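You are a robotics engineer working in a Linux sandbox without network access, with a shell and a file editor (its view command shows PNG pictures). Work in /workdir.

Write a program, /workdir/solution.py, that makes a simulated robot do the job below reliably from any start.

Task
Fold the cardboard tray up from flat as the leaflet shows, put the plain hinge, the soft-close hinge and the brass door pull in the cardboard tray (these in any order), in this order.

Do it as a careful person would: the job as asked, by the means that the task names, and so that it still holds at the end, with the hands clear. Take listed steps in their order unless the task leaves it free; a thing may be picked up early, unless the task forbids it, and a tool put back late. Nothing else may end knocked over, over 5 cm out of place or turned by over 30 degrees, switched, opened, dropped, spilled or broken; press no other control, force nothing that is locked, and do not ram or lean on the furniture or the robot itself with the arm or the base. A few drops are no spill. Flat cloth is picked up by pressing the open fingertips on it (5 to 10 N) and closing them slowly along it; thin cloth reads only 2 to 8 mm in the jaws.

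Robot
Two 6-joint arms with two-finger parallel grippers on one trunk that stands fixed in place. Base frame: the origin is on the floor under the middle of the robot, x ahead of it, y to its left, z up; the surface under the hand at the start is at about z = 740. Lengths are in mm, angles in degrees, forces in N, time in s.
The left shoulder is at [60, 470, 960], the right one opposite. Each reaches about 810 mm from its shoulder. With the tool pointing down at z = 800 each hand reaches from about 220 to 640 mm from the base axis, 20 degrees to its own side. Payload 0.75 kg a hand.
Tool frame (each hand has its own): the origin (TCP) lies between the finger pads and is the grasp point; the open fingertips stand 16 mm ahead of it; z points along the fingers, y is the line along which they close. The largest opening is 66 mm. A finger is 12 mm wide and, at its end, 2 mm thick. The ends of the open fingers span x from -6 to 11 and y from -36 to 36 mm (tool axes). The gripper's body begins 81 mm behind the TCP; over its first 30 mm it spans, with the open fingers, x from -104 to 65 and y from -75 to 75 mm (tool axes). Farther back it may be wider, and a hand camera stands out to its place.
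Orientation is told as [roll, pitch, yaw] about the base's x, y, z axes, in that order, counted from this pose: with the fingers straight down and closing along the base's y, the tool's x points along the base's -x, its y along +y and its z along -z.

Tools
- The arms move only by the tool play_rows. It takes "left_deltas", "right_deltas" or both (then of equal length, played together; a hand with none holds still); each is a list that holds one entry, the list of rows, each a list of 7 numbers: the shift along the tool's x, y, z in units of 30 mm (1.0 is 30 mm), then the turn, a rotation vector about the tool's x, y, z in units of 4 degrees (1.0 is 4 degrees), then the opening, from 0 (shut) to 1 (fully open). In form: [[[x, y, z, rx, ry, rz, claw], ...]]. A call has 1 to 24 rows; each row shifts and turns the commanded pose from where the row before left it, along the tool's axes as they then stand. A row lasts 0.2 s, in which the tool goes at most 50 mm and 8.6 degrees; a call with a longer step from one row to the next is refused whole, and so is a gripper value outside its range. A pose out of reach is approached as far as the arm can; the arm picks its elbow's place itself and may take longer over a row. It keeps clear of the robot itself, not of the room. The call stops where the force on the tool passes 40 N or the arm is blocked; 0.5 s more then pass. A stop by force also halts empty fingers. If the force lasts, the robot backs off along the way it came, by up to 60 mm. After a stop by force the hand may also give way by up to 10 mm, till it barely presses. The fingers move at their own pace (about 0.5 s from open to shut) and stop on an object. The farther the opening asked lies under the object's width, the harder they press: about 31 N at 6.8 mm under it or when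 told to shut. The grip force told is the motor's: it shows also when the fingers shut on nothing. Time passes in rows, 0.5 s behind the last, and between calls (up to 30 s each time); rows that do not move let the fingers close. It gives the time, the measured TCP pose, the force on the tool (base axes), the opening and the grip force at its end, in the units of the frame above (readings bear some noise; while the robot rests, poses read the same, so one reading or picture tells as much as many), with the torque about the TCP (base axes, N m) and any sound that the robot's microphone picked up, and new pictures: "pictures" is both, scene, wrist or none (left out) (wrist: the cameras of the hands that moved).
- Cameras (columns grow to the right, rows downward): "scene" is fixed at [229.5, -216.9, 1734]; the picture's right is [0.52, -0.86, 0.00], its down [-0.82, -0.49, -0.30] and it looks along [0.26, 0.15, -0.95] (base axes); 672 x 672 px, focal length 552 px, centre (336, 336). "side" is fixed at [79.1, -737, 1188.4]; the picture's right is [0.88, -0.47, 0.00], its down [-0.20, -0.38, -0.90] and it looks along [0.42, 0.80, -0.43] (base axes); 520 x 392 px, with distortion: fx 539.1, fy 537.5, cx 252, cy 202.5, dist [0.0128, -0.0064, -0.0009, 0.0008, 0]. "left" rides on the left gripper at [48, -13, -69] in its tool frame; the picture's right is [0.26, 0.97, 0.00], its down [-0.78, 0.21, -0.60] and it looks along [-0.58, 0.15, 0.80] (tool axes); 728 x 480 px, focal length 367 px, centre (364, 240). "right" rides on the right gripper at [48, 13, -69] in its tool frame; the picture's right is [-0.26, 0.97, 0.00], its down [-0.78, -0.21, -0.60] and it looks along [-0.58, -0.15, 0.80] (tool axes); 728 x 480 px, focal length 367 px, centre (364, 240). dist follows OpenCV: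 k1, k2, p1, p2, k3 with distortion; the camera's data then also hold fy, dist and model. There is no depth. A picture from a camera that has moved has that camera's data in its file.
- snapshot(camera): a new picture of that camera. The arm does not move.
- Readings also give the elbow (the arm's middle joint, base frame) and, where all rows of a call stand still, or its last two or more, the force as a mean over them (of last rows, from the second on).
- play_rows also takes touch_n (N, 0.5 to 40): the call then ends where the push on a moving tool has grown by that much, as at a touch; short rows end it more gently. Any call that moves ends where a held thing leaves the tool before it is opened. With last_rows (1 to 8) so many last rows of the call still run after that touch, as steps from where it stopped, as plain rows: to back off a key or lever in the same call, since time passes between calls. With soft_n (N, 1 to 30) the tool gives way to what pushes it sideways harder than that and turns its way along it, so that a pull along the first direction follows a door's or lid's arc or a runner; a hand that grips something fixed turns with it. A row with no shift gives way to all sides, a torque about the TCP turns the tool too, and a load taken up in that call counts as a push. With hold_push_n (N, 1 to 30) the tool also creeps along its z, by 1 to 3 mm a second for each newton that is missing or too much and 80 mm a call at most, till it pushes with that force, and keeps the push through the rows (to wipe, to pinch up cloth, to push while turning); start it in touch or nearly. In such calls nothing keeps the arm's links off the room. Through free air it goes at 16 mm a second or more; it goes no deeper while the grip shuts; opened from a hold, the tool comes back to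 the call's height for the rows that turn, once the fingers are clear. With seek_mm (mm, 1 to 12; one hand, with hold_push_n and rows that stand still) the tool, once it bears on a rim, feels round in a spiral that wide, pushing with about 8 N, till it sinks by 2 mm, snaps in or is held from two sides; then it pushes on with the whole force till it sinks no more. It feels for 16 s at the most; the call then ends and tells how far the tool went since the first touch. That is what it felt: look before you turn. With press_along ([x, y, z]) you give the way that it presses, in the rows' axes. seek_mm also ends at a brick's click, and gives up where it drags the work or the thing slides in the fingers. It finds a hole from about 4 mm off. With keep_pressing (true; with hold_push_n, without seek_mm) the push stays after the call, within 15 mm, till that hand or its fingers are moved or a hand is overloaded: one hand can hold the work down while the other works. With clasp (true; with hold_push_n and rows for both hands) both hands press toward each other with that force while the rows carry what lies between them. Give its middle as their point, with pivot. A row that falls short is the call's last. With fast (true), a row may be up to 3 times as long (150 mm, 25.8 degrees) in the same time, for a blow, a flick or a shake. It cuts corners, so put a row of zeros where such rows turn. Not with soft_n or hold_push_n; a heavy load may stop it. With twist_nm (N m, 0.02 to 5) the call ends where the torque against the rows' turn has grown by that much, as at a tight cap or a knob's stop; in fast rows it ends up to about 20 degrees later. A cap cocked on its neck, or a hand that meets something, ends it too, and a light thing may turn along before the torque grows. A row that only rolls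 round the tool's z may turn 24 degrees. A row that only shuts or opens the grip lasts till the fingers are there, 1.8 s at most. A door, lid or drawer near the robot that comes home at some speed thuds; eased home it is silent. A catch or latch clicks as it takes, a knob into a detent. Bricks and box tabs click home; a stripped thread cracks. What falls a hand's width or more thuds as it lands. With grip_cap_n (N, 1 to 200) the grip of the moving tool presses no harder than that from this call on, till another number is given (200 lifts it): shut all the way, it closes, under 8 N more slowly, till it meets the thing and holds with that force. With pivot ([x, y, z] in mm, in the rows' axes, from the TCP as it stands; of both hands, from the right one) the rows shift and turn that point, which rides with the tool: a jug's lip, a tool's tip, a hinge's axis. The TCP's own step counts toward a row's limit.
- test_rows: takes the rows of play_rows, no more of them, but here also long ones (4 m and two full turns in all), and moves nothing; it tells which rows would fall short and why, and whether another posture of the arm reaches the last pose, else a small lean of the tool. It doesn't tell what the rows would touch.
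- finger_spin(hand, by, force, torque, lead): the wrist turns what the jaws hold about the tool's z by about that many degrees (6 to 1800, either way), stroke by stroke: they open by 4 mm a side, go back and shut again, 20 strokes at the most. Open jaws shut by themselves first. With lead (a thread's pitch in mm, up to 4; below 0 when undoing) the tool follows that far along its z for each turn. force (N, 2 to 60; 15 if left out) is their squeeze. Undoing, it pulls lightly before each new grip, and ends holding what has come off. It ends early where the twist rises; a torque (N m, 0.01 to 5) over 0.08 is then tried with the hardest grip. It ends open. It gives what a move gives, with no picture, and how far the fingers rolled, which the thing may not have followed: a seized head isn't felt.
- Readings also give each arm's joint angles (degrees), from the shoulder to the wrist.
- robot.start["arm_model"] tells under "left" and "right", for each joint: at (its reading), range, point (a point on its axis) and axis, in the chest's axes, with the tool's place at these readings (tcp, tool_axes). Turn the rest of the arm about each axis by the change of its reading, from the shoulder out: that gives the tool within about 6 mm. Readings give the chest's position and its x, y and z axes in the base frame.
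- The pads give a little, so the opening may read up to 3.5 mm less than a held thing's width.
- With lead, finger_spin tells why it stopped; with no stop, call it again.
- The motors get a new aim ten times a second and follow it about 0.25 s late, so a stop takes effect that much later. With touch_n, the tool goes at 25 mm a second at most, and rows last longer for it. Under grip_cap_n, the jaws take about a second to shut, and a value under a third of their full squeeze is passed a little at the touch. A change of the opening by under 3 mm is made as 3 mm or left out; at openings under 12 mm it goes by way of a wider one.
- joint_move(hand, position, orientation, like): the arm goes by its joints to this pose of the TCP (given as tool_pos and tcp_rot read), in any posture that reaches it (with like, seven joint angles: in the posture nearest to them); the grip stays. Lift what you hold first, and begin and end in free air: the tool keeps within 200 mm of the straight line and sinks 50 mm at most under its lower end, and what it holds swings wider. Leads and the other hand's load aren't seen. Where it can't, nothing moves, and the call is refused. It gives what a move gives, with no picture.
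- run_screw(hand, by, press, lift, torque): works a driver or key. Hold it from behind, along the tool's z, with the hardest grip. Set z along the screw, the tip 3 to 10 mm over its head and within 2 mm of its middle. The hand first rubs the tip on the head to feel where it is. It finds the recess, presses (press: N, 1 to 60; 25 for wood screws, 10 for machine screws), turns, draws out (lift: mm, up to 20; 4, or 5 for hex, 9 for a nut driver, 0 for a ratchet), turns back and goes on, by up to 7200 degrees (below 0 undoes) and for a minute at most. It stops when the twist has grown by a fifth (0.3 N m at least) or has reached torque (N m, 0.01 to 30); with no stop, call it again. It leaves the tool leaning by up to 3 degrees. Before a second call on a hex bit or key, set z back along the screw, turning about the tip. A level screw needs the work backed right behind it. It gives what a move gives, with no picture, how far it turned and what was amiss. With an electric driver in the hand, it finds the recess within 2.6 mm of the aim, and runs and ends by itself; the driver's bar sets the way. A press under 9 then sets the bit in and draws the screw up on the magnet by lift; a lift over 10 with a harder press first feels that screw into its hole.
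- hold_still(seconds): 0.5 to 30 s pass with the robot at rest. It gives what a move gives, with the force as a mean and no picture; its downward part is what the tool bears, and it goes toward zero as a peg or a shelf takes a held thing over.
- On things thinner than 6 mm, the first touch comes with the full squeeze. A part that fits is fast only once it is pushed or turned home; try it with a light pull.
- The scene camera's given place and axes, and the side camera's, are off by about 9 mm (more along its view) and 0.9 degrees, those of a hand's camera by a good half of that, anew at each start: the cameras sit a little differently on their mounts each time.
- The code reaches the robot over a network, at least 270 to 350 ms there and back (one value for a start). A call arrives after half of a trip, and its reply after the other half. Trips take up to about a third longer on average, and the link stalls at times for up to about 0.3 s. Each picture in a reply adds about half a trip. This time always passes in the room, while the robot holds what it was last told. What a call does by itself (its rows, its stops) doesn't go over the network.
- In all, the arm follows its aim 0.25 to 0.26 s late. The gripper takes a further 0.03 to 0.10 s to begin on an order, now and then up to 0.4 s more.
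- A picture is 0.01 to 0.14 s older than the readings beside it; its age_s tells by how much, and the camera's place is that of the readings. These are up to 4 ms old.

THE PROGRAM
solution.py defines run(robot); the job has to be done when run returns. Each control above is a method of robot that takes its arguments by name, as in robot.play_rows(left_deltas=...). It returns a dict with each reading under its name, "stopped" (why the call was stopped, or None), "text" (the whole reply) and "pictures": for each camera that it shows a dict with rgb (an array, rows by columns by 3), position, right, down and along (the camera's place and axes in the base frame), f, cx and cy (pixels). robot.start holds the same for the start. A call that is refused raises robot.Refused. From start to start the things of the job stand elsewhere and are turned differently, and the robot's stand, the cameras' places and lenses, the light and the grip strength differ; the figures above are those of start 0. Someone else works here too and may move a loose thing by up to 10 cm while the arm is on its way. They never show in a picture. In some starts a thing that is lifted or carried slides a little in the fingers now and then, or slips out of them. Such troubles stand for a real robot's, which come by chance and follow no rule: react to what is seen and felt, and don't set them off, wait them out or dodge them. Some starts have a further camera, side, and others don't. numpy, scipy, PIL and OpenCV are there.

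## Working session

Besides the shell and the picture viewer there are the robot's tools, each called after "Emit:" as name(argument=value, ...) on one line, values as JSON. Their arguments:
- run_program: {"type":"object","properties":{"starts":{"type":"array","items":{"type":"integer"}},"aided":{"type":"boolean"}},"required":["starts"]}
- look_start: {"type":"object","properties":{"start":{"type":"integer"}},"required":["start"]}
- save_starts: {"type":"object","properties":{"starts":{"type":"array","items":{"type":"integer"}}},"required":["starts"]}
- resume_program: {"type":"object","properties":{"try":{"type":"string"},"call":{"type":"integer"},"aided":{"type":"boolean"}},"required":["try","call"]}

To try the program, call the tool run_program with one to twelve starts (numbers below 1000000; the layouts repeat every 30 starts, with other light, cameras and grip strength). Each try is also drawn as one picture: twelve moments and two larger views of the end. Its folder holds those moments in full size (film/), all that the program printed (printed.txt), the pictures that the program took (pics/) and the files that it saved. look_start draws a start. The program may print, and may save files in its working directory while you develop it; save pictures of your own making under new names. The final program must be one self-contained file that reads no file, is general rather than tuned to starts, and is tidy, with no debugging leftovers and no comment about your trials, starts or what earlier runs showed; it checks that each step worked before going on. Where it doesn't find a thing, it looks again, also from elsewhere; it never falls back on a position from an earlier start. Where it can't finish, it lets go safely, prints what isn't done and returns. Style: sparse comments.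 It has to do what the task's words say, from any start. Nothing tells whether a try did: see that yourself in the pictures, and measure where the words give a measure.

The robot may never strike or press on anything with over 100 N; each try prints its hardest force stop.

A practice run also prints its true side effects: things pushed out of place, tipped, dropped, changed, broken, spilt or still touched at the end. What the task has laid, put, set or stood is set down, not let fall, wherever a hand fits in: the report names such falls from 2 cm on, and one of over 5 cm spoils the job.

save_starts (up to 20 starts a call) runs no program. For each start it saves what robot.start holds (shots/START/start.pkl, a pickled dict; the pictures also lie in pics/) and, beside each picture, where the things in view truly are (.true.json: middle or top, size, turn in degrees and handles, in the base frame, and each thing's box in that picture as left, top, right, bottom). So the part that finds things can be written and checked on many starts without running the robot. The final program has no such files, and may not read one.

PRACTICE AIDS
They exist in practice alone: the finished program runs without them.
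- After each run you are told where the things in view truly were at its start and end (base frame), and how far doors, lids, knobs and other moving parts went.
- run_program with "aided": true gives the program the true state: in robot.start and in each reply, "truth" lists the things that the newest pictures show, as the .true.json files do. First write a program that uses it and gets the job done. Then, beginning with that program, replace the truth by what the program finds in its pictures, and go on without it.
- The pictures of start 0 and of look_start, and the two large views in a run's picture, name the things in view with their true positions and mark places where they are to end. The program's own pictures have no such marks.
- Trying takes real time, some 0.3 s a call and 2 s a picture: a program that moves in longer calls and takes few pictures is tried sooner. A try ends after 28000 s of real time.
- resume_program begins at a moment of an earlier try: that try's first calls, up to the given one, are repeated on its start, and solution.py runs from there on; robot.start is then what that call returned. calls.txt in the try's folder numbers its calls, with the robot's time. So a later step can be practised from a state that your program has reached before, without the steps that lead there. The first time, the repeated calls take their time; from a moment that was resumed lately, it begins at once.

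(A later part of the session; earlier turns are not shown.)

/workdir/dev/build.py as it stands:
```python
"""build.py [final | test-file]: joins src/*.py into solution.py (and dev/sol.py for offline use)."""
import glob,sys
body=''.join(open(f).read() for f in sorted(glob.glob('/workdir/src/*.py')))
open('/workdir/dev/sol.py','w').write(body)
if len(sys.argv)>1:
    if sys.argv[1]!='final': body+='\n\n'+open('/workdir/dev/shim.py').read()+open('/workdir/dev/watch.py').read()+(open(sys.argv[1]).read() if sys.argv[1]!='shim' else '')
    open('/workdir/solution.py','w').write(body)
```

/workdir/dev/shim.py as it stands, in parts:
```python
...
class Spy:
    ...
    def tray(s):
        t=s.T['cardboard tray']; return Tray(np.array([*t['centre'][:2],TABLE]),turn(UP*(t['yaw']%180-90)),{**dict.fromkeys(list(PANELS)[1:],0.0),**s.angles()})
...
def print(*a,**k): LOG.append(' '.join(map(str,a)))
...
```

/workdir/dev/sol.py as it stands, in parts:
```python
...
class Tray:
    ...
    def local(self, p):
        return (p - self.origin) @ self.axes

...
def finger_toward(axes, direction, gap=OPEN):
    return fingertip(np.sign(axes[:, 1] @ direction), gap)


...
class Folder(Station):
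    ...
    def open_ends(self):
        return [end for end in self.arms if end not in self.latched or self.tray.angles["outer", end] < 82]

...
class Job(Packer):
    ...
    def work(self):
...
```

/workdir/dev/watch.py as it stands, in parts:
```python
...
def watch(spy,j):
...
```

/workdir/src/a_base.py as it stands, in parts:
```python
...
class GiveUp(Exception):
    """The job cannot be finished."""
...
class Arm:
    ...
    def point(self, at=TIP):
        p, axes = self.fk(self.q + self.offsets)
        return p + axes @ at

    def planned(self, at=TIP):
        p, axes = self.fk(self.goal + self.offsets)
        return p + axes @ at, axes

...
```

Emit:
run_program(starts=[1020,1021,1022,1023,1024,1025,1006,1016,1031,1032])

```text
start 1020: the program ran to its end; ended at 956 s after 338 calls; force stops 0; side effects: none; picture: runs/092_start1020/film.png
truly, at the start (base frame, mm): cardboard tray middle [416.0, -23.0, 741.0], turned -103.0 degrees; plain hinge middle [403.0, -289.0, 750.0], turned 65.0 degrees; cardboard tray inside top [420.0, -24.0, 742.0], turned -103.0 degrees; soft-close hinge middle [571.0, -289.0, 754.0], turned -138.0 degrees; brass door pull middle [527.0, 352.0, 754.0], turned 22.0 degrees; cardboard tray right inner wall middle [372.0, -206.0, 741.0], turned to 0.0 degrees (shut 90.0, open 0.0); cardboard tray right wall top middle [379.0, -179.0, 741.0], turned to 0.0 degrees (shut 90.0, open 0.0); cardboard tray right outer wall middle [385.0, -151.0, 741.0], turned to 0.0 degrees (shut 90.0, open 0.0); cardboard tray left front ear middle [354.0, 131.0, 741.0], turned to 0.0 degrees (shut 90.0, open 0.0); cardboard tray right front ear middle [292.0, -132.0, 741.0], turned to 0.0 degrees (shut 90.0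, open 0.0); cardboard tray front wall middle [321.0, 0.0, 741.0], turned to 0.0 degrees (shut 90.0, open 0.0); cardboard tray left outer wall middle [447.0, 106.0, 741.0], turned to 0.0 degrees (shut 90.0, open 0.0); cardboard tray right back ear middle [477.0, -176.0, 741.0], turned to 0.0 degrees (shut 90.0, open 0.0); cardboard tray left wall top middle [453.0, 133.0, 741.0], turned to 0.0 degrees (shut 90.0, open 0.0); cardboard tray left inner wall middle [460.0, 160.0, 741.0], turned to 0.0 degrees (shut 90.0, open 0.0); cardboard tray left back ear middle [540.0, 87.0, 741.0], turned to 0.0 degrees (shut 90.0, open 0.0)
truly, at the end (base frame, mm): cardboard tray middle [407.0, 2.0, 741.0], turned -99.0 degrees; plain hinge middle [399.0, -47.0, 752.0], turned -10.0 degrees; cardboard tray inside top [411.0, 2.0, 742.0], turned -99.0 degrees; soft-close hinge middle [415.0, 48.0, 756.0], turned 170.0 degrees; brass door pull middle [407.0, 4.0, 756.0], turned -9.0 degrees
truly, parts that move: cardboard tray right inner wall turns from 90 (shut) to 0 (open) degrees: 0 at the start, 0 to 128.8 on the way, 92.5 at the end; cardboard tray right wall top turns from 90 (shut) to 0 (open) degrees: 0 at the start, -0.2 to 88.1 on the way, 86.6 at the end; cardboard tray right outer wall turns from 90 (shut) to 0 (open) degrees: 0 at the start, -0.1 to 90.5 on the way, 89.5 at the end; cardboard tray left front ear turns from 90 (shut) to 0 (open) degrees: 0 at the start, -24.8 to 151.4 on the way, 89.6 at the end; cardboard tray right front ear turns from 90 (shut) to 0 (open) degrees: 0 at the start, -24.1 to 151 on the way, 89.6 at the end; cardboard tray front wall turns from 90 (shut) to 0 (open) degrees: 0 at the start, 0 to 147.6 on the way, 89.2 at the end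; cardboard tray left outer wall turns from 90 (shut) to 0 (open) degrees: 0 at the start, -0.1 to 90.5 on the way, 89.5 at the end; cardboard tray right back ear turns from 90 (shut) to 0 (open) degrees: 0 at the start, -35.5 to 151 on the way, 89.6 at the end
The tray is folded and holds both hinges and the pull.

start 1021: the program ran to its end; ended at 1002 s after 362 calls; force stops 0; side effects: none; picture: runs/092_start1021/film.png
truly, at the start (base frame, mm): cardboard tray middle [416.0, 42.0, 741.0], turned -79.0 degrees; plain hinge middle [298.0, -306.0, 750.0], turned 155.0 degrees; cardboard tray inside top [420.0, 42.0, 742.0], turned -79.0 degrees; soft-close hinge middle [452.0, -349.0, 754.0], turned -64.0 degrees; brass door pull middle [434.0, 341.0, 754.0], turned 94.0 degrees; cardboard tray front wall middle [320.0, 23.0, 741.0], turned to 0.0 degrees (shut 90.0, open 0.0); cardboard tray left front ear middle [296.0, 156.0, 741.0], turned to 0.0 degrees (shut 90.0, open 0.0); cardboard tray right front ear middle [348.0, -109.0, 741.0], turned to 0.0 degrees (shut 90.0, open 0.0); cardboard tray left outer wall middle [390.0, 171.0, 741.0], turned to 0.0 degrees (shut 90.0, open 0.0); cardboard tray left wall top middle [384.0, 199.0, 741.0], turned to 0.0 degrees (shut 90.0, open 0.0); cardboard tray left inner wall middle [379.0, 226.0, 741.0], turned to 0.0 degrees (shut 90.0, open 0.0); cardboard tray right wall top middle [447.0, -116.0, 741.0], turned to 0.0 degrees (shut 90.0, open 0.0); cardboard tray right outer wall middle [441.0, -88.0, 741.0], turned to 0.0 degrees (shut 90.0, open 0.0); cardboard tray right inner wall middle [452.0, -143.0, 741.0], turned to 0.0 degrees (shut 90.0, open 0.0); cardboard tray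 back wall middle [511.0, 61.0, 741.0], turned to 0.0 degrees (shut 90.0, open 0.0); cardboard tray left back ear middle [483.0, 193.0, 741.0], turned to 0.0 degrees (shut 90.0, open 0.0)
truly, at the end (base frame, mm): cardboard tray middle [401.0, 0.0, 741.0], turned -102.0 degrees; plain hinge middle [392.0, -48.0, 752.0], turned 169.0 degrees; cardboard tray inside top [405.0, -1.0, 742.0], turned -102.0 degrees; soft-close hinge middle [410.0, 47.0, 756.0], turned -12.0 degrees; brass door pull middle [400.0, 3.0, 756.0], turned 168.0 degrees
truly, parts that move: cardboard tray front wall turns from 90 (shut) to 0 (open) degrees: 0 at the start, 0 to 148.6 on the way, 89.2 at the end; cardboard tray left front ear turns from 90 (shut) to 0 (open) degrees: 0 at the start, -27.4 to 150.4 on the way, 89.6 at the end; cardboard tray right front ear turns from 90 (shut) to 0 (open) degrees: 0 at the start, -26.9 to 151.4 on the way, 89.6 at the end; cardboard tray left outer wall turns from 90 (shut) to 0 (open) degrees: 0 at the start, -0.1 to 90.5 on the way, 89.5 at the end; cardboard tray left wall top turns from 90 (shut) to 0 (open) degrees: 0 at the start, -0.1 to 97 on the way, 95.3 at the end; cardboard tray left inner wall turns from 90 (shut) to 0 (open) degrees: 0 at the start, 0 to 138.6 on the way, 83.9 at the end; cardboard tray right wall top turns from 90 (shut) to 0 (open) degrees: 0 at the start, -0.1 to 88 on the way, 86.6 at the end; cardboard tray right outer wall turns from 90 (shut) to 0 (open) degrees: 0 at the start, -0.1 to 90.5 on the way, 89.5 at the end
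The tray is folded and holds both hinges and the pull.

start 1022: the program ran to its end; ended at 990 s after 360 calls; force stops 0; side effects: none; picture: runs/092_start1022/film.png
truly, at the start (base frame, mm): cardboard tray middle [515.0, -40.0, 741.0], turned 101.0 degrees; plain hinge middle [373.0, -331.0, 750.0], turned 75.0 degrees; cardboard tray inside top [512.0, -41.0, 742.0], turned 101.0 degrees; soft-close hinge middle [575.0, -315.0, 754.0], turned 1.0 degrees; brass door pull middle [573.0, 327.0, 754.0], turned 43.0 degrees; cardboard tray right back ear middle [395.0, 74.0, 741.0], turned to 0.0 degrees (shut 90.0, open 0.0); cardboard tray left back ear middle [448.0, -191.0, 741.0], turned to 0.0 degrees (shut 90.0, open 0.0); cardboard tray right wall top middle [484.0, 117.0, 741.0], turned to 0.0 degrees (shut 90.0, open 0.0); cardboard tray right outer wall middle [490.0, 90.0, 741.0], turned to 0.0 degrees (shut 90.0, open 0.0); cardboard tray right inner wall middle [479.0, 145.0, 741.0], turned to 0.0 degrees (shut 90.0, open 0.0); cardboard tray back wall middle [420.0, -59.0, 741.0], turned to 0.0 degrees (shut 90.0, open 0.0); cardboard tray left outer wall middle [541.0, -169.0, 741.0], turned to 0.0 degrees (shut 90.0, open 0.0); cardboard tray left wall top middle [547.0, -197.0, 741.0], turned to 0.0 degrees (shut 90.0, open 0.0); cardboard tray left inner wall middle [552.0, -224.0, 741.0], turned to 0.0 degrees (shut 90.0, open 0.0); cardboard tray right front ear middle [583.0, 111.0, 741.0], turned to 0.0 degrees (shut 90.0, open 0.0); cardboard tray front wall middle [611.0, -21.0, 741.0], turned to 0.0 degrees (shut 90.0, open 0.0)
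truly, at the end (base frame, mm): cardboard tray middle [407.0, 2.0, 741.0], turned 80.0 degrees; plain hinge middle [397.0, -48.0, 752.0], turned -10.0 degrees; cardboard tray inside top [403.0, 3.0, 742.0], turned 80.0 degrees; soft-close hinge middle [415.0, 46.0, 756.0], turned -10.0 degrees; brass door pull middle [411.0, 1.0, 756.0], turned -10.0 degrees
truly, parts that move: cardboard tray right back ear turns from 90 (shut) to 0 (open) degrees: 0 at the start, -19.8 to 151.6 on the way, 89.6 at the end; cardboard tray left back ear turns from 90 (shut) to 0 (open) degrees: 0 at the start, -17.1 to 151.4 on the way, 89.6 at the end; cardboard tray right wall top turns from 90 (shut) to 0 (open) degrees: 0 at the start, -0.1 to 92.9 on the way, 91.1 at the end; cardboard tray right outer wall turns from 90 (shut) to 0 (open) degrees: 0 at the start, -0.1 to 90.5 on the way, 89.5 at the end; cardboard tray right inner wall turns from 90 (shut) to 0 (open) degrees: 0 at the start, 0 to 130.6 on the way, 88.1 at the end; cardboard tray back wall turns from 90 (shut) to 0 (open) degrees: 0 at the start, 0 to 145.4 on the way, 89.3 at the end; cardboard tray left outer wall turns from 90 (shut) to 0 (open) degrees: 0 at the start, -0.1 to 90.5 on the way, 89.5 at the end; cardboard tray left wall top turns from 90 (shut) to 0 (open) degrees: 0 at the start, -0.1 to 87.7 on the way, 86.3 at the end
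The tray is folded and holds both hinges and the pull.

start 1023: the program ran to its end; ended at 944 s after 348 calls; force stops 0; side effects: none; picture: runs/092_start1023/film.png
truly, at the start (base frame, mm): cardboard tray middle [445.0, -77.0, 741.0], turned 98.0 degrees; plain hinge middle [303.0, -306.0, 750.0], turned 20.0 degrees; cardboard tray inside top [441.0, -77.0, 742.0], turned 98.0 degrees; soft-close hinge middle [433.0, -369.0, 754.0], turned 58.0 degrees; brass door pull middle [439.0, 362.0, 754.0], turned 7.0 degrees; cardboard tray left inner wall middle [471.0, -263.0, 741.0], turned to 0.0 degrees (shut 90.0, open 0.0); cardboard tray left back ear middle [369.0, -224.0, 741.0], turned to 0.0 degrees (shut 90.0, open 0.0); cardboard tray left wall top middle [467.0, -236.0, 741.0], turned to 0.0 degrees (shut 90.0, open 0.0); cardboard tray left outer wall middle [463.0, -208.0, 741.0], turned to 0.0 degrees (shut 90.0, open 0.0); cardboard tray right back ear middle [332.0, 44.0, 741.0], turned to 0.0 degrees (shut 90.0, open 0.0); cardboard tray right inner wall middle [420.0, 110.0, 741.0], turned to 0.0 degrees (shut 90.0, open 0.0); cardboard tray right wall top middle [423.0, 82.0, 741.0], turned to 0.0 degrees (shut 90.0, open 0.0); cardboard tray right outer wall middle [427.0, 54.0, 741.0], turned to 0.0 degrees (shut 90.0, open 0.0); cardboard tray left front ear middle [558.0, -198.0, 741.0], turned to 0.0 degrees (shut 90.0, open 0.0); cardboard tray back wall middle [349.0, -90.0, 741.0], turned to 0.0 degrees (shut 90.0, open 0.0); cardboard tray right front ear middle [521.0, 70.0, 741.0], turned to 0.0 degrees (shut 90.0, open 0.0)
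truly, at the end (base frame, mm): cardboard tray middle [409.0, 14.0, 741.0], turned 79.0 degrees; plain hinge middle [398.0, -35.0, 752.0], turned -11.0 degrees; cardboard tray inside top [405.0, 14.0, 742.0], turned 79.0 degrees; soft-close hinge middle [419.0, 61.0, 756.0], turned -14.0 degrees; brass door pull middle [409.0, 12.0, 756.0], turned -10.0 degrees
truly, parts that move: cardboard tray left inner wall turns from 90 (shut) to 0 (open) degrees: 0 at the start, 0 to 130.7 on the way, 90.8 at the end; cardboard tray left back ear turns from 90 (shut) to 0 (open) degrees: 0 at the start, -20.7 to 151.3 on the way, 89.6 at the end; cardboard tray left wall top turns from 90 (shut) to 0 (open) degrees: 0 at the start, -0.1 to 89.8 on the way, 88.4 at the end; cardboard tray left outer wall turns from 90 (shut) to 0 (open) degrees: 0 at the start, -0.1 to 90.5 on the way, 89.5 at the end; cardboard tray right back ear turns from 90 (shut) to 0 (open) degrees: 0 at the start, -21.8 to 151 on the way, 89.6 at the end; cardboard tray right inner wall turns from 90 (shut) to 0 (open) degrees: 0 at the start, 0 to 132.2 on the way, 92.6 at the end; cardboard tray right wall top turns from 90 (shut) to 0 (open) degrees: 0 at the start, -0.2 to 88.3 on the way, 86.6 at the end; cardboard tray right outer wall turns from 90 (shut) to 0 (open) degrees: 0 at the start, -0.1 to 90.5 on the way, 89.5 at the end
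The tray is folded and holds both hinges and the pull.

start 1024: the program ran to its end; ended at 946 s after 335 calls; force stops 0; side effects: none; picture: runs/092_start1024/film.png
truly, at the start (base frame, mm): cardboard tray middle [442.0, 4.0, 741.0], turned 70.0 degrees; plain hinge middle [467.0, -430.0, 750.0], turned -179.0 degrees; cardboard tray inside top [439.0, 5.0, 742.0], turned 70.0 degrees; soft-close hinge middle [501.0, -318.0, 754.0], turned -95.0 degrees; brass door pull middle [507.0, 392.0, 754.0], turned 13.0 degrees; cardboard tray left inner wall middle [377.0, -173.0, 741.0], turned to 0.0 degrees (shut 90.0, open 0.0); cardboard tray left wall top middle [387.0, -146.0, 741.0], turned to 0.0 degrees (shut 90.0, open 0.0); cardboard tray left outer wall middle [396.0, -120.0, 741.0], turned to 0.0 degrees (shut 90.0, open 0.0); cardboard tray back wall middle [351.0, 38.0, 741.0], turned to 0.0 degrees (shut 90.0, open 0.0); cardboard tray left front ear middle [485.0, -156.0, 741.0], turned to 0.0 degrees (shut 90.0, open 0.0); cardboard tray left back ear middle [306.0, -90.0, 741.0], turned to 0.0 degrees (shut 90.0, open 0.0); cardboard tray right back ear middle [400.0, 164.0, 741.0], turned to 0.0 degrees (shut 90.0, open 0.0); cardboard tray right outer wall middle [488.0, 128.0, 741.0], turned to 0.0 degrees (shut 90.0, open 0.0); cardboard tray right wall top middle [498.0, 154.0, 741.0], turned to 0.0 degrees (shut 90.0, open 0.0); cardboard tray right inner wall middle [508.0, 180.0, 741.0], turned to 0.0 degrees (shut 90.0, open 0.0); cardboard tray front wall middle [533.0, -30.0, 741.0], turned to 0.0 degrees (shut 90.0, open 0.0)
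truly, at the end (base frame, mm): cardboard tray middle [407.0, -4.0, 741.0], turned 80.0 degrees; plain hinge middle [399.0, -54.0, 752.0], turned 170.0 degrees; cardboard tray inside top [403.0, -4.0, 742.0], turned 80.0 degrees; soft-close hinge middle [418.0, 44.0, 756.0], turned 173.0 degrees; brass door pull middle [410.0, 2.0, 756.0], turned -10.0 degrees
truly, parts that move: cardboard tray left inner wall turns from 90 (shut) to 0 (open) degrees: 0 at the start, 0 to 131.4 on the way, 92.3 at the end; cardboard tray left wall top turns from 90 (shut) to 0 (open) degrees: 0 at the start, -0.1 to 88.3 on the way, 86.9 at the end; cardboard tray left outer wall turns from 90 (shut) to 0 (open) degrees: 0 at the start, -0.1 to 90.5 on the way, 89.5 at the end; cardboard tray back wall turns from 90 (shut) to 0 (open) degrees: 0 at the start, 0 to 145.6 on the way, 89.3 at the end; cardboard tray left front ear turns from 90 (shut) to 0 (open) degrees: 0 at the start, -27.8 to 151.3 on the way, 89.6 at the end; cardboard tray left back ear turns from 90 (shut) to 0 (open) degrees: 0 at the start, -18 to 151.3 on the way, 89.6 at the end; cardboard tray right back ear turns from 90 (shut) to 0 (open) degrees: 0 at the start, -19.6 to 150.8 on the way, 89.6 at the end; cardboard tray right outer wall turns from 90 (shut) to 0 (open) degrees: 0 at the start, -0.1 to 90.5 on the way, 89.5 at the end
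The tray is folded and holds both hinges and the pull.

start 1025: the program ran to its end; ended at 1132 s after 412 calls; force stops 1, the hardest at 40 N; side effects: none; picture: runs/092_start1025/film.png
truly, at the start (base frame, mm): cardboard tray middle [465.0, 70.0, 741.0], turned -110.0 degrees; plain hinge middle [408.0, -274.0, 750.0], turned -69.0 degrees; cardboard tray inside top [469.0, 69.0, 742.0], turned -110.0 degrees; soft-close hinge middle [527.0, -347.0, 754.0], turned 103.0 degrees; brass door pull middle [671.0, 287.0, 754.0], turned -3.0 degrees; cardboard tray front wall middle [374.0, 104.0, 741.0], turned to 0.0 degrees (shut 90.0, open 0.0); cardboard tray left front ear middle [422.0, 230.0, 741.0], turned to 0.0 degrees (shut 90.0, open 0.0); cardboard tray right front ear middle [328.0, -24.0, 741.0], turned to 0.0 degrees (shut 90.0, open 0.0); cardboard tray left outer wall middle [510.0, 194.0, 741.0], turned to 0.0 degrees (shut 90.0, open 0.0); cardboard tray right inner wall middle [400.0, -106.0, 741.0], turned to 0.0 degrees (shut 90.0, open 0.0); cardboard tray left wall top middle [520.0, 220.0, 741.0], turned to 0.0 degrees (shut 90.0, open 0.0); cardboard tray right wall top middle [409.0, -80.0, 741.0], turned to 0.0 degrees (shut 90.0, open 0.0); cardboard tray right outer wall middle [419.0, -54.0, 741.0], turned to 0.0 degrees (shut 90.0, open 0.0); cardboard tray left inner wall middle [530.0, 247.0, 741.0], turned to 0.0 degrees (shut 90.0, open 0.0); cardboard tray back wall middle [556.0, 36.0, 741.0], turned to -0.0 degrees (shut 90.0, open 0.0); cardboard tray right back ear middle [508.0, -90.0, 741.0], turned to 0.0 degrees (shut 90.0, open 0.0)
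truly, at the end (base frame, mm): cardboard tray middle [407.0, 2.0, 741.0], turned -100.0 degrees; plain hinge middle [395.0, -47.0, 752.0], turned -11.0 degrees; cardboard tray inside top [411.0, 1.0, 742.0], turned -100.0 degrees; soft-close hinge middle [417.0, 50.0, 756.0], turned -11.0 degrees; brass door pull middle [410.0, 2.0, 756.0], turned -10.0 degrees
truly, parts that move: cardboard tray front wall turns from 90 (shut) to 0 (open) degrees: 0 at the start, 0 to 150.8 on the way, 89.2 at the end; cardboard tray left front ear turns from 90 (shut) to 0 (open) degrees: 0 at the start, -32.6 to 150.6 on the way, 89.6 at the end; cardboard tray right front ear turns from 90 (shut) to 0 (open) degrees: 0 at the start, -31.8 to 151.3 on the way, 89.6 at the end; cardboard tray left outer wall turns from 90 (shut) to 0 (open) degrees: 0 at the start, -0.1 to 90.5 on the way, 89.5 at the end; cardboard tray right inner wall turns from 90 (shut) to 0 (open) degrees: 0 at the start, 0 to 129 on the way, 92.9 at the end; cardboard tray left wall top turns from 90 (shut) to 0 (open) degrees: 0 at the start, -0.2 to 91.7 on the way, 90 at the end; cardboard tray right wall top turns from 90 (shut) to 0 (open) degrees: 0 at the start, 0 to 87.7 on the way, 86.3 at the end; cardboard tray right outer wall turns from 90 (shut) to 0 (open) degrees: 0 at the start, -0.1 to 90.5 on the way, 89.5 at the end
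raise_wall: the wall crease stands at only 80 degrees
raise_wall: stopped in row 22 (right hand): the force on the tool passed its limit at 40 N (the readings are from after the stop)
The tray is folded and holds both hinges and the pull.

start 1006: the program ran to its end; ended at 1127 s after 398 calls; force stops 1, the hardest at 40 N; side effects: none; picture: runs/092_start1006/film.png
truly, at the start (base frame, mm): cardboard tray middle [499.0, 50.0, 741.0], turned 70.0 degrees; plain hinge middle [457.0, -346.0, 750.0], turned -137.0 degrees; cardboard tray inside top [495.0, 52.0, 742.0], turned 70.0 degrees; soft-close hinge middle [634.0, -267.0, 754.0], turned -138.0 degrees; brass door pull middle [406.0, 280.0, 754.0], turned -169.0 degrees; cardboard tray back wall middle [408.0, 84.0, 741.0], turned to 0.0 degrees (shut 90.0, open 0.0); cardboard tray left inner wall middle [433.0, -126.0, 741.0], turned to 0.0 degrees (shut 90.0, open 0.0); cardboard tray left wall top middle [442.0, -100.0, 741.0], turned to 0.0 degrees (shut 90.0, open 0.0); cardboard tray left back ear middle [362.0, -43.0, 741.0], turned to 0.0 degrees (shut 90.0, open 0.0); cardboard tray left outer wall middle [452.0, -73.0, 741.0], turned to 0.0 degrees (shut 90.0, open 0.0); cardboard tray right back ear middle [456.0, 211.0, 741.0], turned to 0.0 degrees (shut 90.0, open 0.0); cardboard tray left front ear middle [541.0, -110.0, 741.0], turned to 0.0 degrees (shut 90.0, open 0.0); cardboard tray right outer wall middle [545.0, 174.0, 741.0], turned to 0.0 degrees (shut 90.0, open 0.0); cardboard tray right wall top middle [555.0, 201.0, 741.0], turned to 0.0 degrees (shut 90.0, open 0.0); cardboard tray right inner wall middle [565.0, 227.0, 741.0], turned to 0.0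 degrees (shut 90.0, open 0.0); cardboard tray front wall middle [590.0, 16.0, 741.0], turned to 0.0 degrees (shut 90.0, open 0.0)
truly, at the end (base frame, mm): cardboard tray middle [403.0, -6.0, 741.0], turned 82.0 degrees; plain hinge middle [396.0, -56.0, 752.0], turned 172.0 degrees; cardboard tray inside top [399.0, -5.0, 742.0], turned 82.0 degrees; soft-close hinge middle [407.0, 45.0, 756.0], turned 172.0 degrees; brass door pull middle [405.0, -7.0, 756.0], turned 172.0 degrees
truly, parts that move: cardboard tray back wall turns from 90 (shut) to 0 (open) degrees: 0 at the start, 0 to 148.5 on the way, 89.3 at the end; cardboard tray left inner wall turns from 90 (shut) to 0 (open) degrees: 0 at the start, 0 to 132.4 on the way, 92.7 at the end; cardboard tray left wall top turns from 90 (shut) to 0 (open) degrees: 0 at the start, -0.1 to 87.9 on the way, 86.5 at the end; cardboard tray left back ear turns from 90 (shut) to 0 (open) degrees: 0 at the start, -26.6 to 150.8 on the way, 89.6 at the end; cardboard tray left outer wall turns from 90 (shut) to 0 (open) degrees: 0 at the start, -0.1 to 90.5 on the way, 89.5 at the end; cardboard tray right back ear turns from 90 (shut) to 0 (open) degrees: 0 at the start, -27.1 to 151.3 on the way, 89.6 at the end; cardboard tray left front ear turns from 90 (shut) to 0 (open) degrees: 0 at the start, -37.3 to 151.5 on the way, 89.6 at the end; cardboard tray right outer wall turns from 90 (shut) to 0 (open) degrees: 0 at the start, -0.1 to 90.5 on the way, 89.5 at the end
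close_end: stopped in row 11 (right hand): the force on the tool passed its limit at 40 N (the readings are from after the stop)
The tray is folded and holds both hinges and the pull.

start 1016: the program ran to its end; ended at 1407 s after 516 calls; force stops 0; side effects: none; picture: runs/092_start1016/film.png
truly, at the start (base frame, mm): cardboard tray middle [368.0, -124.0, 741.0], turned 100.0 degrees; plain hinge middle [416.0, -429.0, 750.0], turned 133.0 degrees; cardboard tray inside top [364.0, -125.0, 742.0], turned 100.0 degrees; soft-close hinge middle [616.0, -349.0, 754.0], turned 18.0 degrees; brass door pull middle [561.0, 310.0, 754.0], turned 139.0 degrees; cardboard tray left inner wall middle [399.0, -310.0, 741.0], turned to 0.0 degrees (shut 90.0, open 0.0); cardboard tray left wall top middle [394.0, -283.0, 741.0], turned to 0.0 degrees (shut 90.0, open 0.0); cardboard tray left outer wall middle [390.0, -255.0, 741.0], turned to 0.0 degrees (shut 90.0, open 0.0); cardboard tray left back ear middle [296.0, -273.0, 741.0], turned to 0.0 degrees (shut 90.0, open 0.0); cardboard tray left front ear middle [484.0, -242.0, 741.0], turned to 0.0 degrees (shut 90.0, open 0.0); cardboard tray right back ear middle [251.0, -7.0, 741.0], turned to 0.0 degrees (shut 90.0, open 0.0); cardboard tray right wall top middle [341.0, 34.0, 741.0], turned to 0.0 degrees (shut 90.0, open 0.0); cardboard tray right inner wall middle [337.0, 61.0, 741.0], turned to 0.0 degrees (shut 90.0, open 0.0); cardboard tray right outer wall middle [346.0, 6.0, 741.0], turned to 0.0 degrees (shut 90.0, open 0.0); cardboard tray right front ear middle [440.0, 25.0, 741.0], turned to 0.0 degrees (shut 90.0, open 0.0); cardboard tray back wall middle [272.0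, -141.0, 741.0], turned to 0.0 degrees (shut 90.0, open 0.0)
truly, at the end (base frame, mm): cardboard tray middle [396.0, -5.0, 741.0], turned 80.0 degrees; plain hinge middle [416.0, -429.0, 750.0], turned 133.0 degrees; cardboard tray inside top [392.0, -4.0, 742.0], turned 80.0 degrees; soft-close hinge middle [616.0, -349.0, 754.0], turned 18.0 degrees; brass door pull middle [561.0, 310.0, 754.0], turned 139.0 degrees; cardboard tray left inner wall middle [364.0, -190.0, 742.0], turned to 0.3 degrees (shut 90.0, open 0.0); cardboard tray right inner wall middle [428.0, 181.0, 741.0], turned to 0.3 degrees (shut 90.0, open 0.0); cardboard tray left wall top middle [369.0, -163.0, 741.0], turned to 0.8 degrees (shut 90.0, open 0.0); cardboard tray right wall top middle [423.0, 153.0, 741.0], turned to -0.2 degrees (shut 90.0, open 0.0); cardboard tray left back ear middle [299.0, -125.0, 765.0], turned to -5.8 degrees (shut 90.0, open 0.0); cardboard tray left outer wall middle [374.0, -135.0, 741.0], turned to -0.0 degrees (shut 90.0, open 0.0); cardboard tray right outer wall middle [418.0, 125.0, 741.0], turned to 0.1 degrees (shut 90.0, open 0.0); cardboard tray right back ear middle [373.0, 104.0, 768.0], turned to 89.5 degrees (shut 90.0, open 0.0); cardboard tray left front ear middle [460.0, -147.0, 766.0], turned to -33.8 degrees (shut 90.0, open 0.0); cardboard tray right front ear middle [504.0, 108.0, 766.0], turned to -34.2 degrees (shut 90.0, open 0.0); cardboard tray front wall middle [465.0, -16.0, 767.0], turned to 93.0 degrees (shut 90.0, open 0.0)
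truly, parts that move: cardboard tray left inner wall turns from 90 (shut) to 0 (open) degrees: 0 at the start, 0 to 0.4 on the way, 0.3 at the end; cardboard tray left wall top turns from 90 (shut) to 0 (open) degrees: 0 at the start, -0.1 to 0.8 on the way, 0.8 at the end; cardboard tray left outer wall turns from 90 (shut) to 0 (open) degrees: 0 at the start, -0.1 to 0.5 on the way, -0 at the end; cardboard tray left back ear turns from 90 (shut) to 0 (open) degrees: 0 at the start, -18.7 to 0 on the way, -5.8 at the end; cardboard tray left front ear turns from 90 (shut) to 0 (open) degrees: 0 at the start, -65.3 to 46 on the way, -33.8 at the end; cardboard tray right back ear turns from 90 (shut) to 0 (open) degrees: 0 at the start, -20.4 to 151.5 on the way, 89.5 at the end; cardboard tray right wall top turns from 90 (shut) to 0 (open) degrees: 0 at the start, -0.2 to 0.7 on the way, -0.2 at the end; cardboard tray right inner wall turns from 90 (shut) to 0 (open) degrees: 0 at the start, 0 to 0.4 on the way, 0.3 at the end
fold_ears: the fingers missed the card
fold_ears: the fingers missed the card
fold_ears: the fingers missed the card
fold_ears: the fingers missed the card
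fold_ears: the fingers missed the card
fold_ears: the fingers missed the card
fold_ears: the fingers missed the card
fold_ears: the fingers missed the card
fold_ears: the fingers missed the card
fold_ears: the fingers missed the card
fold_ears: the fingers missed the card
fold_ears: the fingers missed the card
fold_ears: the fingers missed the card
fold_ears: the fingers missed the card
fold_ears: the fingers missed the card
fold_ears: the fingers missed the card
Stopped, as fold_ears does not succeed. Not done: fold the tray, put a pull in it, put a hinge in it, put a hinge in it.

start 1031: the program ran to its end; ended at 1037 s after 370 calls; force stops 0; side effects: none; picture: runs/092_start1031/film.png
truly, at the start (base frame, mm): cardboard tray middle [435.0, 85.0, 741.0], turned 57.0 degrees; plain hinge middle [460.0, -278.0, 750.0], turned -52.0 degrees; cardboard tray inside top [432.0, 87.0, 742.0], turned 57.0 degrees; soft-close hinge middle [572.0, -342.0, 754.0], turned 76.0 degrees; brass door pull middle [294.0, 345.0, 754.0], turned 63.0 degrees; cardboard tray back wall middle [353.0, 138.0, 741.0], turned to 0.0 degrees (shut 90.0, open 0.0); cardboard tray left inner wall middle [333.0, -73.0, 741.0], turned to 0.0 degrees (shut 90.0, open 0.0); cardboard tray right back ear middle [428.0, 250.0, 741.0], turned to 0.0 degrees (shut 90.0, open 0.0); cardboard tray left wall top middle [348.0, -50.0, 741.0], turned to 0.0 degrees (shut 90.0, open 0.0); cardboard tray left outer wall middle [364.0, -26.0, 741.0], turned to 0.0 degrees (shut 90.0, open 0.0); cardboard tray right outer wall middle [506.0, 196.0, 741.0], turned to 0.0 degrees (shut 90.0, open 0.0); cardboard tray left front ear middle [442.0, -80.0, 741.0], turned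 to 0.0 degrees (shut 90.0, open 0.0); cardboard tray right wall top middle [522.0, 220.0, 741.0], turned to 0.0 degrees (shut 90.0, open 0.0); cardboard tray right inner wall middle [537.0, 243.0, 741.0], turned to 0.0 degrees (shut 90.0, open 0.0); cardboard tray left back ear middle [282.0, 23.0, 741.0], turned to 0.0 degrees (shut 90.0, open 0.0); cardboard tray front wall middle [517.0, 33.0, 741.0], turned to 0.0 degrees (shut 90.0, open 0.0)
truly, at the end (base frame, mm): cardboard tray middle [403.0, 2.0, 741.0], turned 79.0 degrees; plain hinge middle [395.0, -47.0, 752.0], turned -11.0 degrees; cardboard tray inside top [399.0, 3.0, 742.0], turned 79.0 degrees; soft-close hinge middle [412.0, 50.0, 756.0], turned -11.0 degrees; brass door pull middle [406.0, 3.0, 756.0], turned -11.0 degrees
truly, parts that move: cardboard tray back wall turns from 90 (shut) to 0 (open) degrees: 0 at the start, 0 to 146.2 on the way, 89.3 at the end; cardboard tray left inner wall turns from 90 (shut) to 0 (open) degrees: 0 at the start, 0 to 129.2 on the way, 92 at the end; cardboard tray right back ear turns from 90 (shut) to 0 (open) degrees: 0 at the start, -22 to 151.4 on the way, 89.6 at the end; cardboard tray left wall top turns from 90 (shut) to 0 (open) degrees: 0 at the start, -0.1 to 88.6 on the way, 87.2 at the end; cardboard tray left outer wall turns from 90 (shut) to 0 (open) degrees: 0 at the start, -0.1 to 90.5 on the way, 89.5 at the end; cardboard tray right outer wall turns from 90 (shut) to 0 (open) degrees: 0 at the start, -0.1 to 90.6 on the way, 89.5 at the end; cardboard tray left front ear turns from 90 (shut) to 0 (open) degrees: 0 at the start, -24.8 to 152.1 on the way, 89.6 at the end; cardboard tray right wall top turns from 90 (shut) to 0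 (open) degrees: 0 at the start, -0.3 to 89.9 on the way, 88.2 at the end
The tray is folded and holds both hinges and the pull.

start 1032: the program ran to its end; ended at 932 s after 334 calls; force stops 0; side effects: none; picture: runs/092_start1032/film.png
truly, at the start (base frame, mm): cardboard tray middle [404.0, -126.0, 741.0], turned -103.0 degrees; plain hinge middle [360.0, -323.0, 752.0], turned -50.0 degrees; cardboard tray inside top [408.0, -127.0, 742.0], turned -103.0 degrees; soft-close hinge middle [599.0, -327.0, 754.0], turned 67.0 degrees; brass door pull middle [635.0, 371.0, 754.0], turned 81.0 degrees; cardboard tray right inner wall middle [361.0, -309.0, 741.0], turned to 0.0 degrees (shut 90.0, open 0.0); cardboard tray right wall top middle [367.0, -282.0, 741.0], turned to -0.0 degrees (shut 90.0, open 0.0); cardboard tray right back ear middle [466.0, -279.0, 741.0], turned to 0.0 degrees (shut 90.0, open 0.0); cardboard tray right outer wall middle [374.0, -254.0, 741.0], turned to -0.0 degrees (shut 90.0, open 0.0); cardboard tray right front ear middle [280.0, -236.0, 741.0], turned to 0.0 degrees (shut 90.0, open 0.0); cardboard tray back wall middle [498.0, -148.0, 741.0], turned to 0.0 degrees (shut 90.0, open 0.0); cardboard tray left front ear middle [342.0, 28.0, 741.0], turned to 0.0 degrees (shut 90.0, open 0.0); cardboard tray left wall top middle [440.0, 30.0, 741.0], turned to 0.0 degrees (shut 90.0, open 0.0); cardboard tray front wall middle [309.0, -104.0, 741.0], turned to 0.0 degrees (shut 90.0, open 0.0); cardboard tray left inner wall middle [447.0, 58.0, 741.0], turned to 0.0 degrees (shut 90.0, open 0.0); cardboard tray left outer wall middle [434.0, 3.0, 741.0], turned to 0.0 degrees (shut 90.0, open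 0.0)
truly, at the end (base frame, mm): cardboard tray middle [406.0, 6.0, 741.0], turned -98.0 degrees; plain hinge middle [401.0, -45.0, 752.0], turned -8.0 degrees; cardboard tray inside top [410.0, 6.0, 742.0], turned -98.0 degrees; soft-close hinge middle [414.0, 51.0, 756.0], turned -10.0 degrees; brass door pull middle [406.0, 7.0, 756.0], turned 171.0 degrees
truly, parts that move: cardboard tray right inner wall turns from 90 (shut) to 0 (open) degrees: 0 at the start, 0 to 129.1 on the way, 92.5 at the end; cardboard tray right wall top turns from 90 (shut) to 0 (open) degrees: -0 at the start, -0.1 to 88.1 on the way, 86.7 at the end; cardboard tray right back ear turns from 90 (shut) to 0 (open) degrees: 0 at the start, -35.2 to 152 on the way, 89.6 at the end; cardboard tray right outer wall turns from 90 (shut) to 0 (open) degrees: -0 at the start, -0.1 to 90.5 on the way, 89.5 at the end; cardboard tray right front ear turns from 90 (shut) to 0 (open) degrees: 0 at the start, -26.3 to 151.7 on the way, 89.6 at the end; cardboard tray back wall turns from 90 (shut) to 0 (open) degrees: 0 at the start, 0 to 151.6 on the way, 89.3 at the end; cardboard tray left front ear turns from 90 (shut) to 0 (open) degrees: 0 at the start, -26.8 to 151 on the way, 89.6 at the end; cardboard tray left wall top turns from 90 (shut) to 0 (open) degrees: 0 at the start, -0.1 to 94 on the way, 92.3 at the end
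The tray is folded and holds both hinges and the pull.
```

```bash
cd /workdir/dev; cat > x13.py <<'E'
def test(spy):
    j=spy.job=Job(spy); watch(spy,j)
    mv=j.move; rw=j.raise_wall
    def raise_wall(side,end):
        a=j.arms[end]
        def move(**k):
            w=len(a.way)
            try: mv(**k)
            finally:
                if a.force.any() and w:
                    f=finger_toward(a.planned()[1],j.tray.x*side)
                    print('  *',spy.n,'f',j.tray.local(a.point(f)),j.tray.local(a.planned(f)[0]),'h',j.tray.local(j.arms[-end].point()),spy.F)
        j.move=move
        try: rw(side,end)
        finally: j.move=mv
    j.raise_wall=raise_wall
    at=j.attempt
    def attempt(step,*a):
        if j.tries[(step.__name__,*a)]>1 and step.__name__=='fold_ears' or not j.open_ends(): raise GiveUp('enough')
        return at(step,*a)
    j.attempt=attempt
    try: j.work(); print('DONE',spy.n)
    except GiveUp as e: print('GIVEUP',e)
E
python3 build.py x13.py
```

```text
(no output)
```

Emit:
run_program(starts=[1016,1025,1006], aided=true)

```text
start 1016: the program ran to its end; ended at 774 s after 271 calls; force stops 0; side effects: none; picture: runs/093_start1016/film.png
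truly, at the start (base frame, mm): cardboard tray middle [368.0, -124.0, 741.0], turned 100.0 degrees; plain hinge middle [416.0, -429.0, 750.0], turned 133.0 degrees; cardboard tray inside top [364.0, -125.0, 742.0], turned 100.0 degrees; soft-close hinge middle [616.0, -349.0, 754.0], turned 18.0 degrees; brass door pull middle [561.0, 310.0, 754.0], turned 139.0 degrees; cardboard tray left inner wall middle [399.0, -310.0, 741.0], turned to 0.0 degrees (shut 90.0, open 0.0); cardboard tray left wall top middle [394.0, -283.0, 741.0], turned to 0.0 degrees (shut 90.0, open 0.0); cardboard tray left outer wall middle [390.0, -255.0, 741.0], turned to 0.0 degrees (shut 90.0, open 0.0); cardboard tray left back ear middle [296.0, -273.0, 741.0], turned to 0.0 degrees (shut 90.0, open 0.0); cardboard tray left front ear middle [484.0, -242.0, 741.0], turned to 0.0 degrees (shut 90.0, open 0.0); cardboard tray right back ear middle [251.0, -7.0, 741.0], turned to 0.0 degrees (shut 90.0, open 0.0); cardboard tray right wall top middle [341.0, 34.0, 741.0], turned to 0.0 degrees (shut 90.0, open 0.0); cardboard tray right inner wall middle [337.0, 61.0, 741.0], turned to 0.0 degrees (shut 90.0, open 0.0); cardboard tray right outer wall middle [346.0, 6.0, 741.0], turned to 0.0 degrees (shut 90.0, open 0.0); cardboard tray right front ear middle [440.0, 25.0, 741.0], turned to 0.0 degrees (shut 90.0, open 0.0); cardboard tray back wall middle [272.0, -141.0, 741.0], turned to 0.0 degrees (shut 90.0, open 0.0)
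truly, at the end (base frame, mm): cardboard tray middle [398.0, 3.0, 741.0], turned 81.0 degrees; plain hinge middle [416.0, -429.0, 750.0], turned 133.0 degrees; cardboard tray inside top [394.0, 4.0, 742.0], turned 81.0 degrees; soft-close hinge middle [616.0, -349.0, 754.0], turned 18.0 degrees; brass door pull middle [561.0, 310.0, 754.0], turned 139.0 degrees; cardboard tray right wall top middle [415.0, 106.0, 793.0], turned to 87.7 degrees (shut 90.0, open 0.0); cardboard tray left wall top middle [381.0, -99.0, 793.0], turned to 86.5 degrees (shut 90.0, open 0.0); cardboard tray right outer wall middle [416.0, 108.0, 767.0], turned to 89.5 degrees (shut 90.0, open 0.0); cardboard tray right inner wall middle [415.0, 103.0, 768.0], turned to 91.5 degrees (shut 90.0, open 0.0); cardboard tray left outer wall middle [381.0, -101.0, 767.0], turned to 89.5 degrees (shut 90.0, open 0.0); cardboard tray right front ear middle [454.0, 99.0, 766.0], turned to 89.6 degrees (shut 90.0, open 0.0); cardboard tray left inner wall middle [382.0, -96.0, 768.0], turned to 92.6 degrees (shut 90.0, open 0.0); cardboard tray right back ear middle [376.0, 112.0, 766.0], turned to 89.6 degrees (shut 90.0, open 0.0); cardboard tray left front ear middle [421.0, -105.0, 766.0], turned to 89.6 degrees (shut 90.0, open 0.0); cardboard tray left back ear middle [342.0, -92.0, 766.0], turned to 89.6 degrees (shut 90.0, open 0.0); cardboard tray front wall middle [469.0, -8.0, 767.0], turned to 89.1 degrees (shut 90.0, open 0.0)
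truly, parts that move: cardboard tray left inner wall turns from 90 (shut) to 0 (open) degrees: 0 at the start, 0 to 136.7 on the way, 92.6 at the end; cardboard tray left wall top turns from 90 (shut) to 0 (open) degrees: 0 at the start, -0.1 to 87.9 on the way, 86.5 at the end; cardboard tray left outer wall turns from 90 (shut) to 0 (open) degrees: 0 at the start, -0.1 to 90.5 on the way, 89.5 at the end; cardboard tray left back ear turns from 90 (shut) to 0 (open) degrees: 0 at the start, -21.9 to 152 on the way, 89.6 at the end; cardboard tray left front ear turns from 90 (shut) to 0 (open) degrees: 0 at the start, -36.9 to 150.9 on the way, 89.6 at the end; cardboard tray right back ear turns from 90 (shut) to 0 (open) degrees: 0 at the start, -23.7 to 151.4 on the way, 89.6 at the end; cardboard tray right wall top turns from 90 (shut) to 0 (open) degrees: 0 at the start, -0.2 to 89.4 on the way, 87.7 at the end; cardboard tray right inner wall turns from 90 (shut) to 0 (open) degrees: 0 at the start, 0 to 131 on the way, 91.5 at the end
GIVEUP enough

start 1025: the program ran to its end; ended at 833 s after 296 calls; force stops 0; side effects: none; picture: runs/093_start1025/film.png
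truly, at the start (base frame, mm): cardboard tray middle [465.0, 70.0, 741.0], turned -110.0 degrees; plain hinge middle [408.0, -274.0, 750.0], turned -69.0 degrees; cardboard tray inside top [469.0, 69.0, 742.0], turned -110.0 degrees; soft-close hinge middle [527.0, -347.0, 754.0], turned 103.0 degrees; brass door pull middle [671.0, 287.0, 754.0], turned -3.0 degrees; cardboard tray front wall middle [374.0, 104.0, 741.0], turned to 0.0 degrees (shut 90.0, open 0.0); cardboard tray left front ear middle [422.0, 230.0, 741.0], turned to 0.0 degrees (shut 90.0, open 0.0); cardboard tray right front ear middle [328.0, -24.0, 741.0], turned to 0.0 degrees (shut 90.0, open 0.0); cardboard tray left outer wall middle [510.0, 194.0, 741.0], turned to 0.0 degrees (shut 90.0, open 0.0); cardboard tray right inner wall middle [400.0, -106.0, 741.0], turned to 0.0 degrees (shut 90.0, open 0.0); cardboard tray left wall top middle [520.0, 220.0, 741.0], turned to 0.0 degrees (shut 90.0, open 0.0); cardboard tray right wall top middle [409.0, -80.0, 741.0], turned to 0.0 degrees (shut 90.0, open 0.0); cardboard tray right outer wall middle [419.0, -54.0, 741.0], turned to 0.0 degrees (shut 90.0, open 0.0); cardboard tray left inner wall middle [530.0, 247.0, 741.0], turned to 0.0 degrees (shut 90.0, open 0.0); cardboard tray back wall middle [556.0, 36.0, 741.0], turned to -0.0 degrees (shut 90.0, open 0.0); cardboard tray right back ear middle [508.0, -90.0, 741.0], turned to 0.0 degrees (shut 90.0, open 0.0)
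truly, at the end (base frame, mm): cardboard tray middle [400.0, 8.0, 741.0], turned -99.0 degrees; plain hinge middle [379.0, -347.0, 750.0], turned 0.0 degrees; cardboard tray inside top [404.0, 8.0, 742.0], turned -99.0 degrees; soft-close hinge middle [520.0, -389.0, 754.0], turned 99.0 degrees; brass door pull middle [671.0, 287.0, 754.0], turned -3.0 degrees; cardboard tray left wall top middle [416.0, 111.0, 793.0], turned to 87.5 degrees (shut 90.0, open 0.0); cardboard tray right wall top middle [384.0, -94.0, 793.0], turned to 86.1 degrees (shut 90.0, open 0.0); cardboard tray left outer wall middle [417.0, 113.0, 767.0], turned to 89.5 degrees (shut 90.0, open 0.0); cardboard tray left inner wall middle [416.0, 108.0, 768.0], turned to 91.7 degrees (shut 90.0, open 0.0); cardboard tray right outer wall middle [384.0, -97.0, 767.0], turned to 89.5 degrees (shut 90.0, open 0.0); cardboard tray right inner wall middle [384.0, -91.0, 768.0], turned to 93.0 degrees (shut 90.0, open 0.0); cardboard tray left back ear middle [455.0, 104.0, 766.0], turned to 89.6 degrees (shut 90.0, open 0.0); cardboard tray left front ear middle [377.0, 117.0, 766.0], turned to 89.6 degrees (shut 90.0, open 0.0); cardboard tray right front ear middle [345.0, -88.0, 766.0], turned to 89.6 degrees (shut 90.0, open 0.0); cardboard tray right back ear middle [423.0, -100.0, 766.0], turned to 89.6 degrees (shut 90.0, open 0.0); cardboard tray back wall middle [471.0, -3.0, 767.0], turned to 89.1 degrees (shut 90.0, open 0.0)
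truly, parts that move: cardboard tray front wall turns from 90 (shut) to 0 (open) degrees: 0 at the start, -0.1 to 147.7 on the way, 89.1 at the end; cardboard tray left front ear turns from 90 (shut) to 0 (open) degrees: 0 at the start, -25.5 to 151 on the way, 89.6 at the end; cardboard tray right front ear turns from 90 (shut) to 0 (open) degrees: 0 at the start, -24.2 to 151 on the way, 89.6 at the end; cardboard tray left outer wall turns from 90 (shut) to 0 (open) degrees: 0 at the start, -0.1 to 90.5 on the way, 89.5 at the end; cardboard tray right inner wall turns from 90 (shut) to 0 (open) degrees: 0 at the start, 0 to 127.7 on the way, 93 at the end; cardboard tray left wall top turns from 90 (shut) to 0 (open) degrees: 0 at the start, -0.3 to 89.1 on the way, 87.5 at the end; cardboard tray right wall top turns from 90 (shut) to 0 (open) degrees: 0 at the start, 0 to 87.5 on the way, 86.1 at the end; cardboard tray right outer wall turns from 90 (shut) to 0 (open) degrees: 0 at the start, -0.1 to 90.5 on the way, 89.5 at the end
GIVEUP enough

start 1006: the program ran to its end; ended at 840 s after 293 calls; force stops 0; side effects: none; picture: runs/093_start1006/film.png
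truly, at the start (base frame, mm): cardboard tray middle [499.0, 50.0, 741.0], turned 70.0 degrees; plain hinge middle [457.0, -346.0, 750.0], turned -137.0 degrees; cardboard tray inside top [495.0, 52.0, 742.0], turned 70.0 degrees; soft-close hinge middle [634.0, -267.0, 754.0], turned -138.0 degrees; brass door pull middle [406.0, 280.0, 754.0], turned -169.0 degrees; cardboard tray back wall middle [408.0, 84.0, 741.0], turned to 0.0 degrees (shut 90.0, open 0.0); cardboard tray left inner wall middle [433.0, -126.0, 741.0], turned to 0.0 degrees (shut 90.0, open 0.0); cardboard tray left wall top middle [442.0, -100.0, 741.0], turned to 0.0 degrees (shut 90.0, open 0.0); cardboard tray left back ear middle [362.0, -43.0, 741.0], turned to 0.0 degrees (shut 90.0, open 0.0); cardboard tray left outer wall middle [452.0, -73.0, 741.0], turned to 0.0 degrees (shut 90.0, open 0.0); cardboard tray right back ear middle [456.0, 211.0, 741.0], turned to 0.0 degrees (shut 90.0, open 0.0); cardboard tray left front ear middle [541.0, -110.0, 741.0], turned to 0.0 degrees (shut 90.0, open 0.0); cardboard tray right outer wall middle [545.0, 174.0, 741.0], turned to 0.0 degrees (shut 90.0, open 0.0); cardboard tray right wall top middle [555.0, 201.0, 741.0], turned to 0.0 degrees (shut 90.0, open 0.0); cardboard tray right inner wall middle [565.0, 227.0, 741.0], turned to 0.0 degrees (shut 90.0, open 0.0); cardboard tray front wall middle [590.0, 16.0, 741.0], turned to 0.0 degrees (shut 90.0, open 0.0)
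truly, at the end (base frame, mm): cardboard tray middle [409.0, 5.0, 741.0], turned 78.0 degrees; plain hinge middle [454.0, -389.0, 750.0], turned -137.0 degrees; cardboard tray inside top [405.0, 6.0, 742.0], turned 78.0 degrees; soft-close hinge middle [634.0, -267.0, 754.0], turned -138.0 degrees; brass door pull middle [399.0, 350.0, 754.0], turned 179.0 degrees; cardboard tray right wall top middle [431.0, 107.0, 793.0], turned to 87.3 degrees (shut 90.0, open 0.0); cardboard tray left wall top middle [387.0, -96.0, 793.0], turned to 87.2 degrees (shut 90.0, open 0.0); cardboard tray right outer wall middle [431.0, 109.0, 767.0], turned to 89.5 degrees (shut 90.0, open 0.0); cardboard tray left outer wall middle [387.0, -99.0, 767.0], turned to 89.5 degrees (shut 90.0, open 0.0); cardboard tray right inner wall middle [430.0, 104.0, 768.0], turned to 91.9 degrees (shut 90.0, open 0.0); cardboard tray left inner wall middle [388.0, -93.0, 768.0], turned to 92.0 degrees (shut 90.0, open 0.0); cardboard tray right front ear middle [470.0, 98.0, 766.0], turned to 89.6 degrees (shut 90.0, open 0.0); cardboard tray right back ear middle [392.0, 115.0, 766.0], turned to 89.6 degrees (shut 90.0, open 0.0); cardboard tray left back ear middle [348.0, -88.0, 766.0], turned to 89.6 degrees (shut 90.0, open 0.0); cardboard tray left front ear middle [426.0, -104.0, 766.0], turned to 89.6 degrees (shut 90.0, open 0.0); cardboard tray front wall middle [479.0, -10.0, 767.0], turned to 89.2 degrees (shut 90.0, open 0.0)
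truly, parts that move: cardboard tray back wall turns from 90 (shut) to 0 (open) degrees: 0 at the start, 0 to 145.8 on the way, 89.1 at the end; cardboard tray left inner wall turns from 90 (shut) to 0 (open) degrees: 0 at the start, 0 to 131.7 on the way, 92 at the end; cardboard tray left wall top turns from 90 (shut) to 0 (open) degrees: 0 at the start, -0.1 to 88.6 on the way, 87.2 at the end; cardboard tray left back ear turns from 90 (shut) to 0 (open) degrees: 0 at the start, -18.2 to 151 on the way, 89.6 at the end; cardboard tray left outer wall turns from 90 (shut) to 0 (open) degrees: 0 at the start, -0.1 to 90.5 on the way, 89.5 at the end; cardboard tray right back ear turns from 90 (shut) to 0 (open) degrees: 0 at the start, -20.9 to 151.2 on the way, 89.6 at the end; cardboard tray left front ear turns from 90 (shut) to 0 (open) degrees: 0 at the start, -32.3 to 151.4 on the way, 89.6 at the end; cardboard tray right outer wall turns from 90 (shut) to 0 (open) degrees: 0 at the start, -0.1 to 90.5 on the way, 89.5 at the end
GIVEUP enough
```

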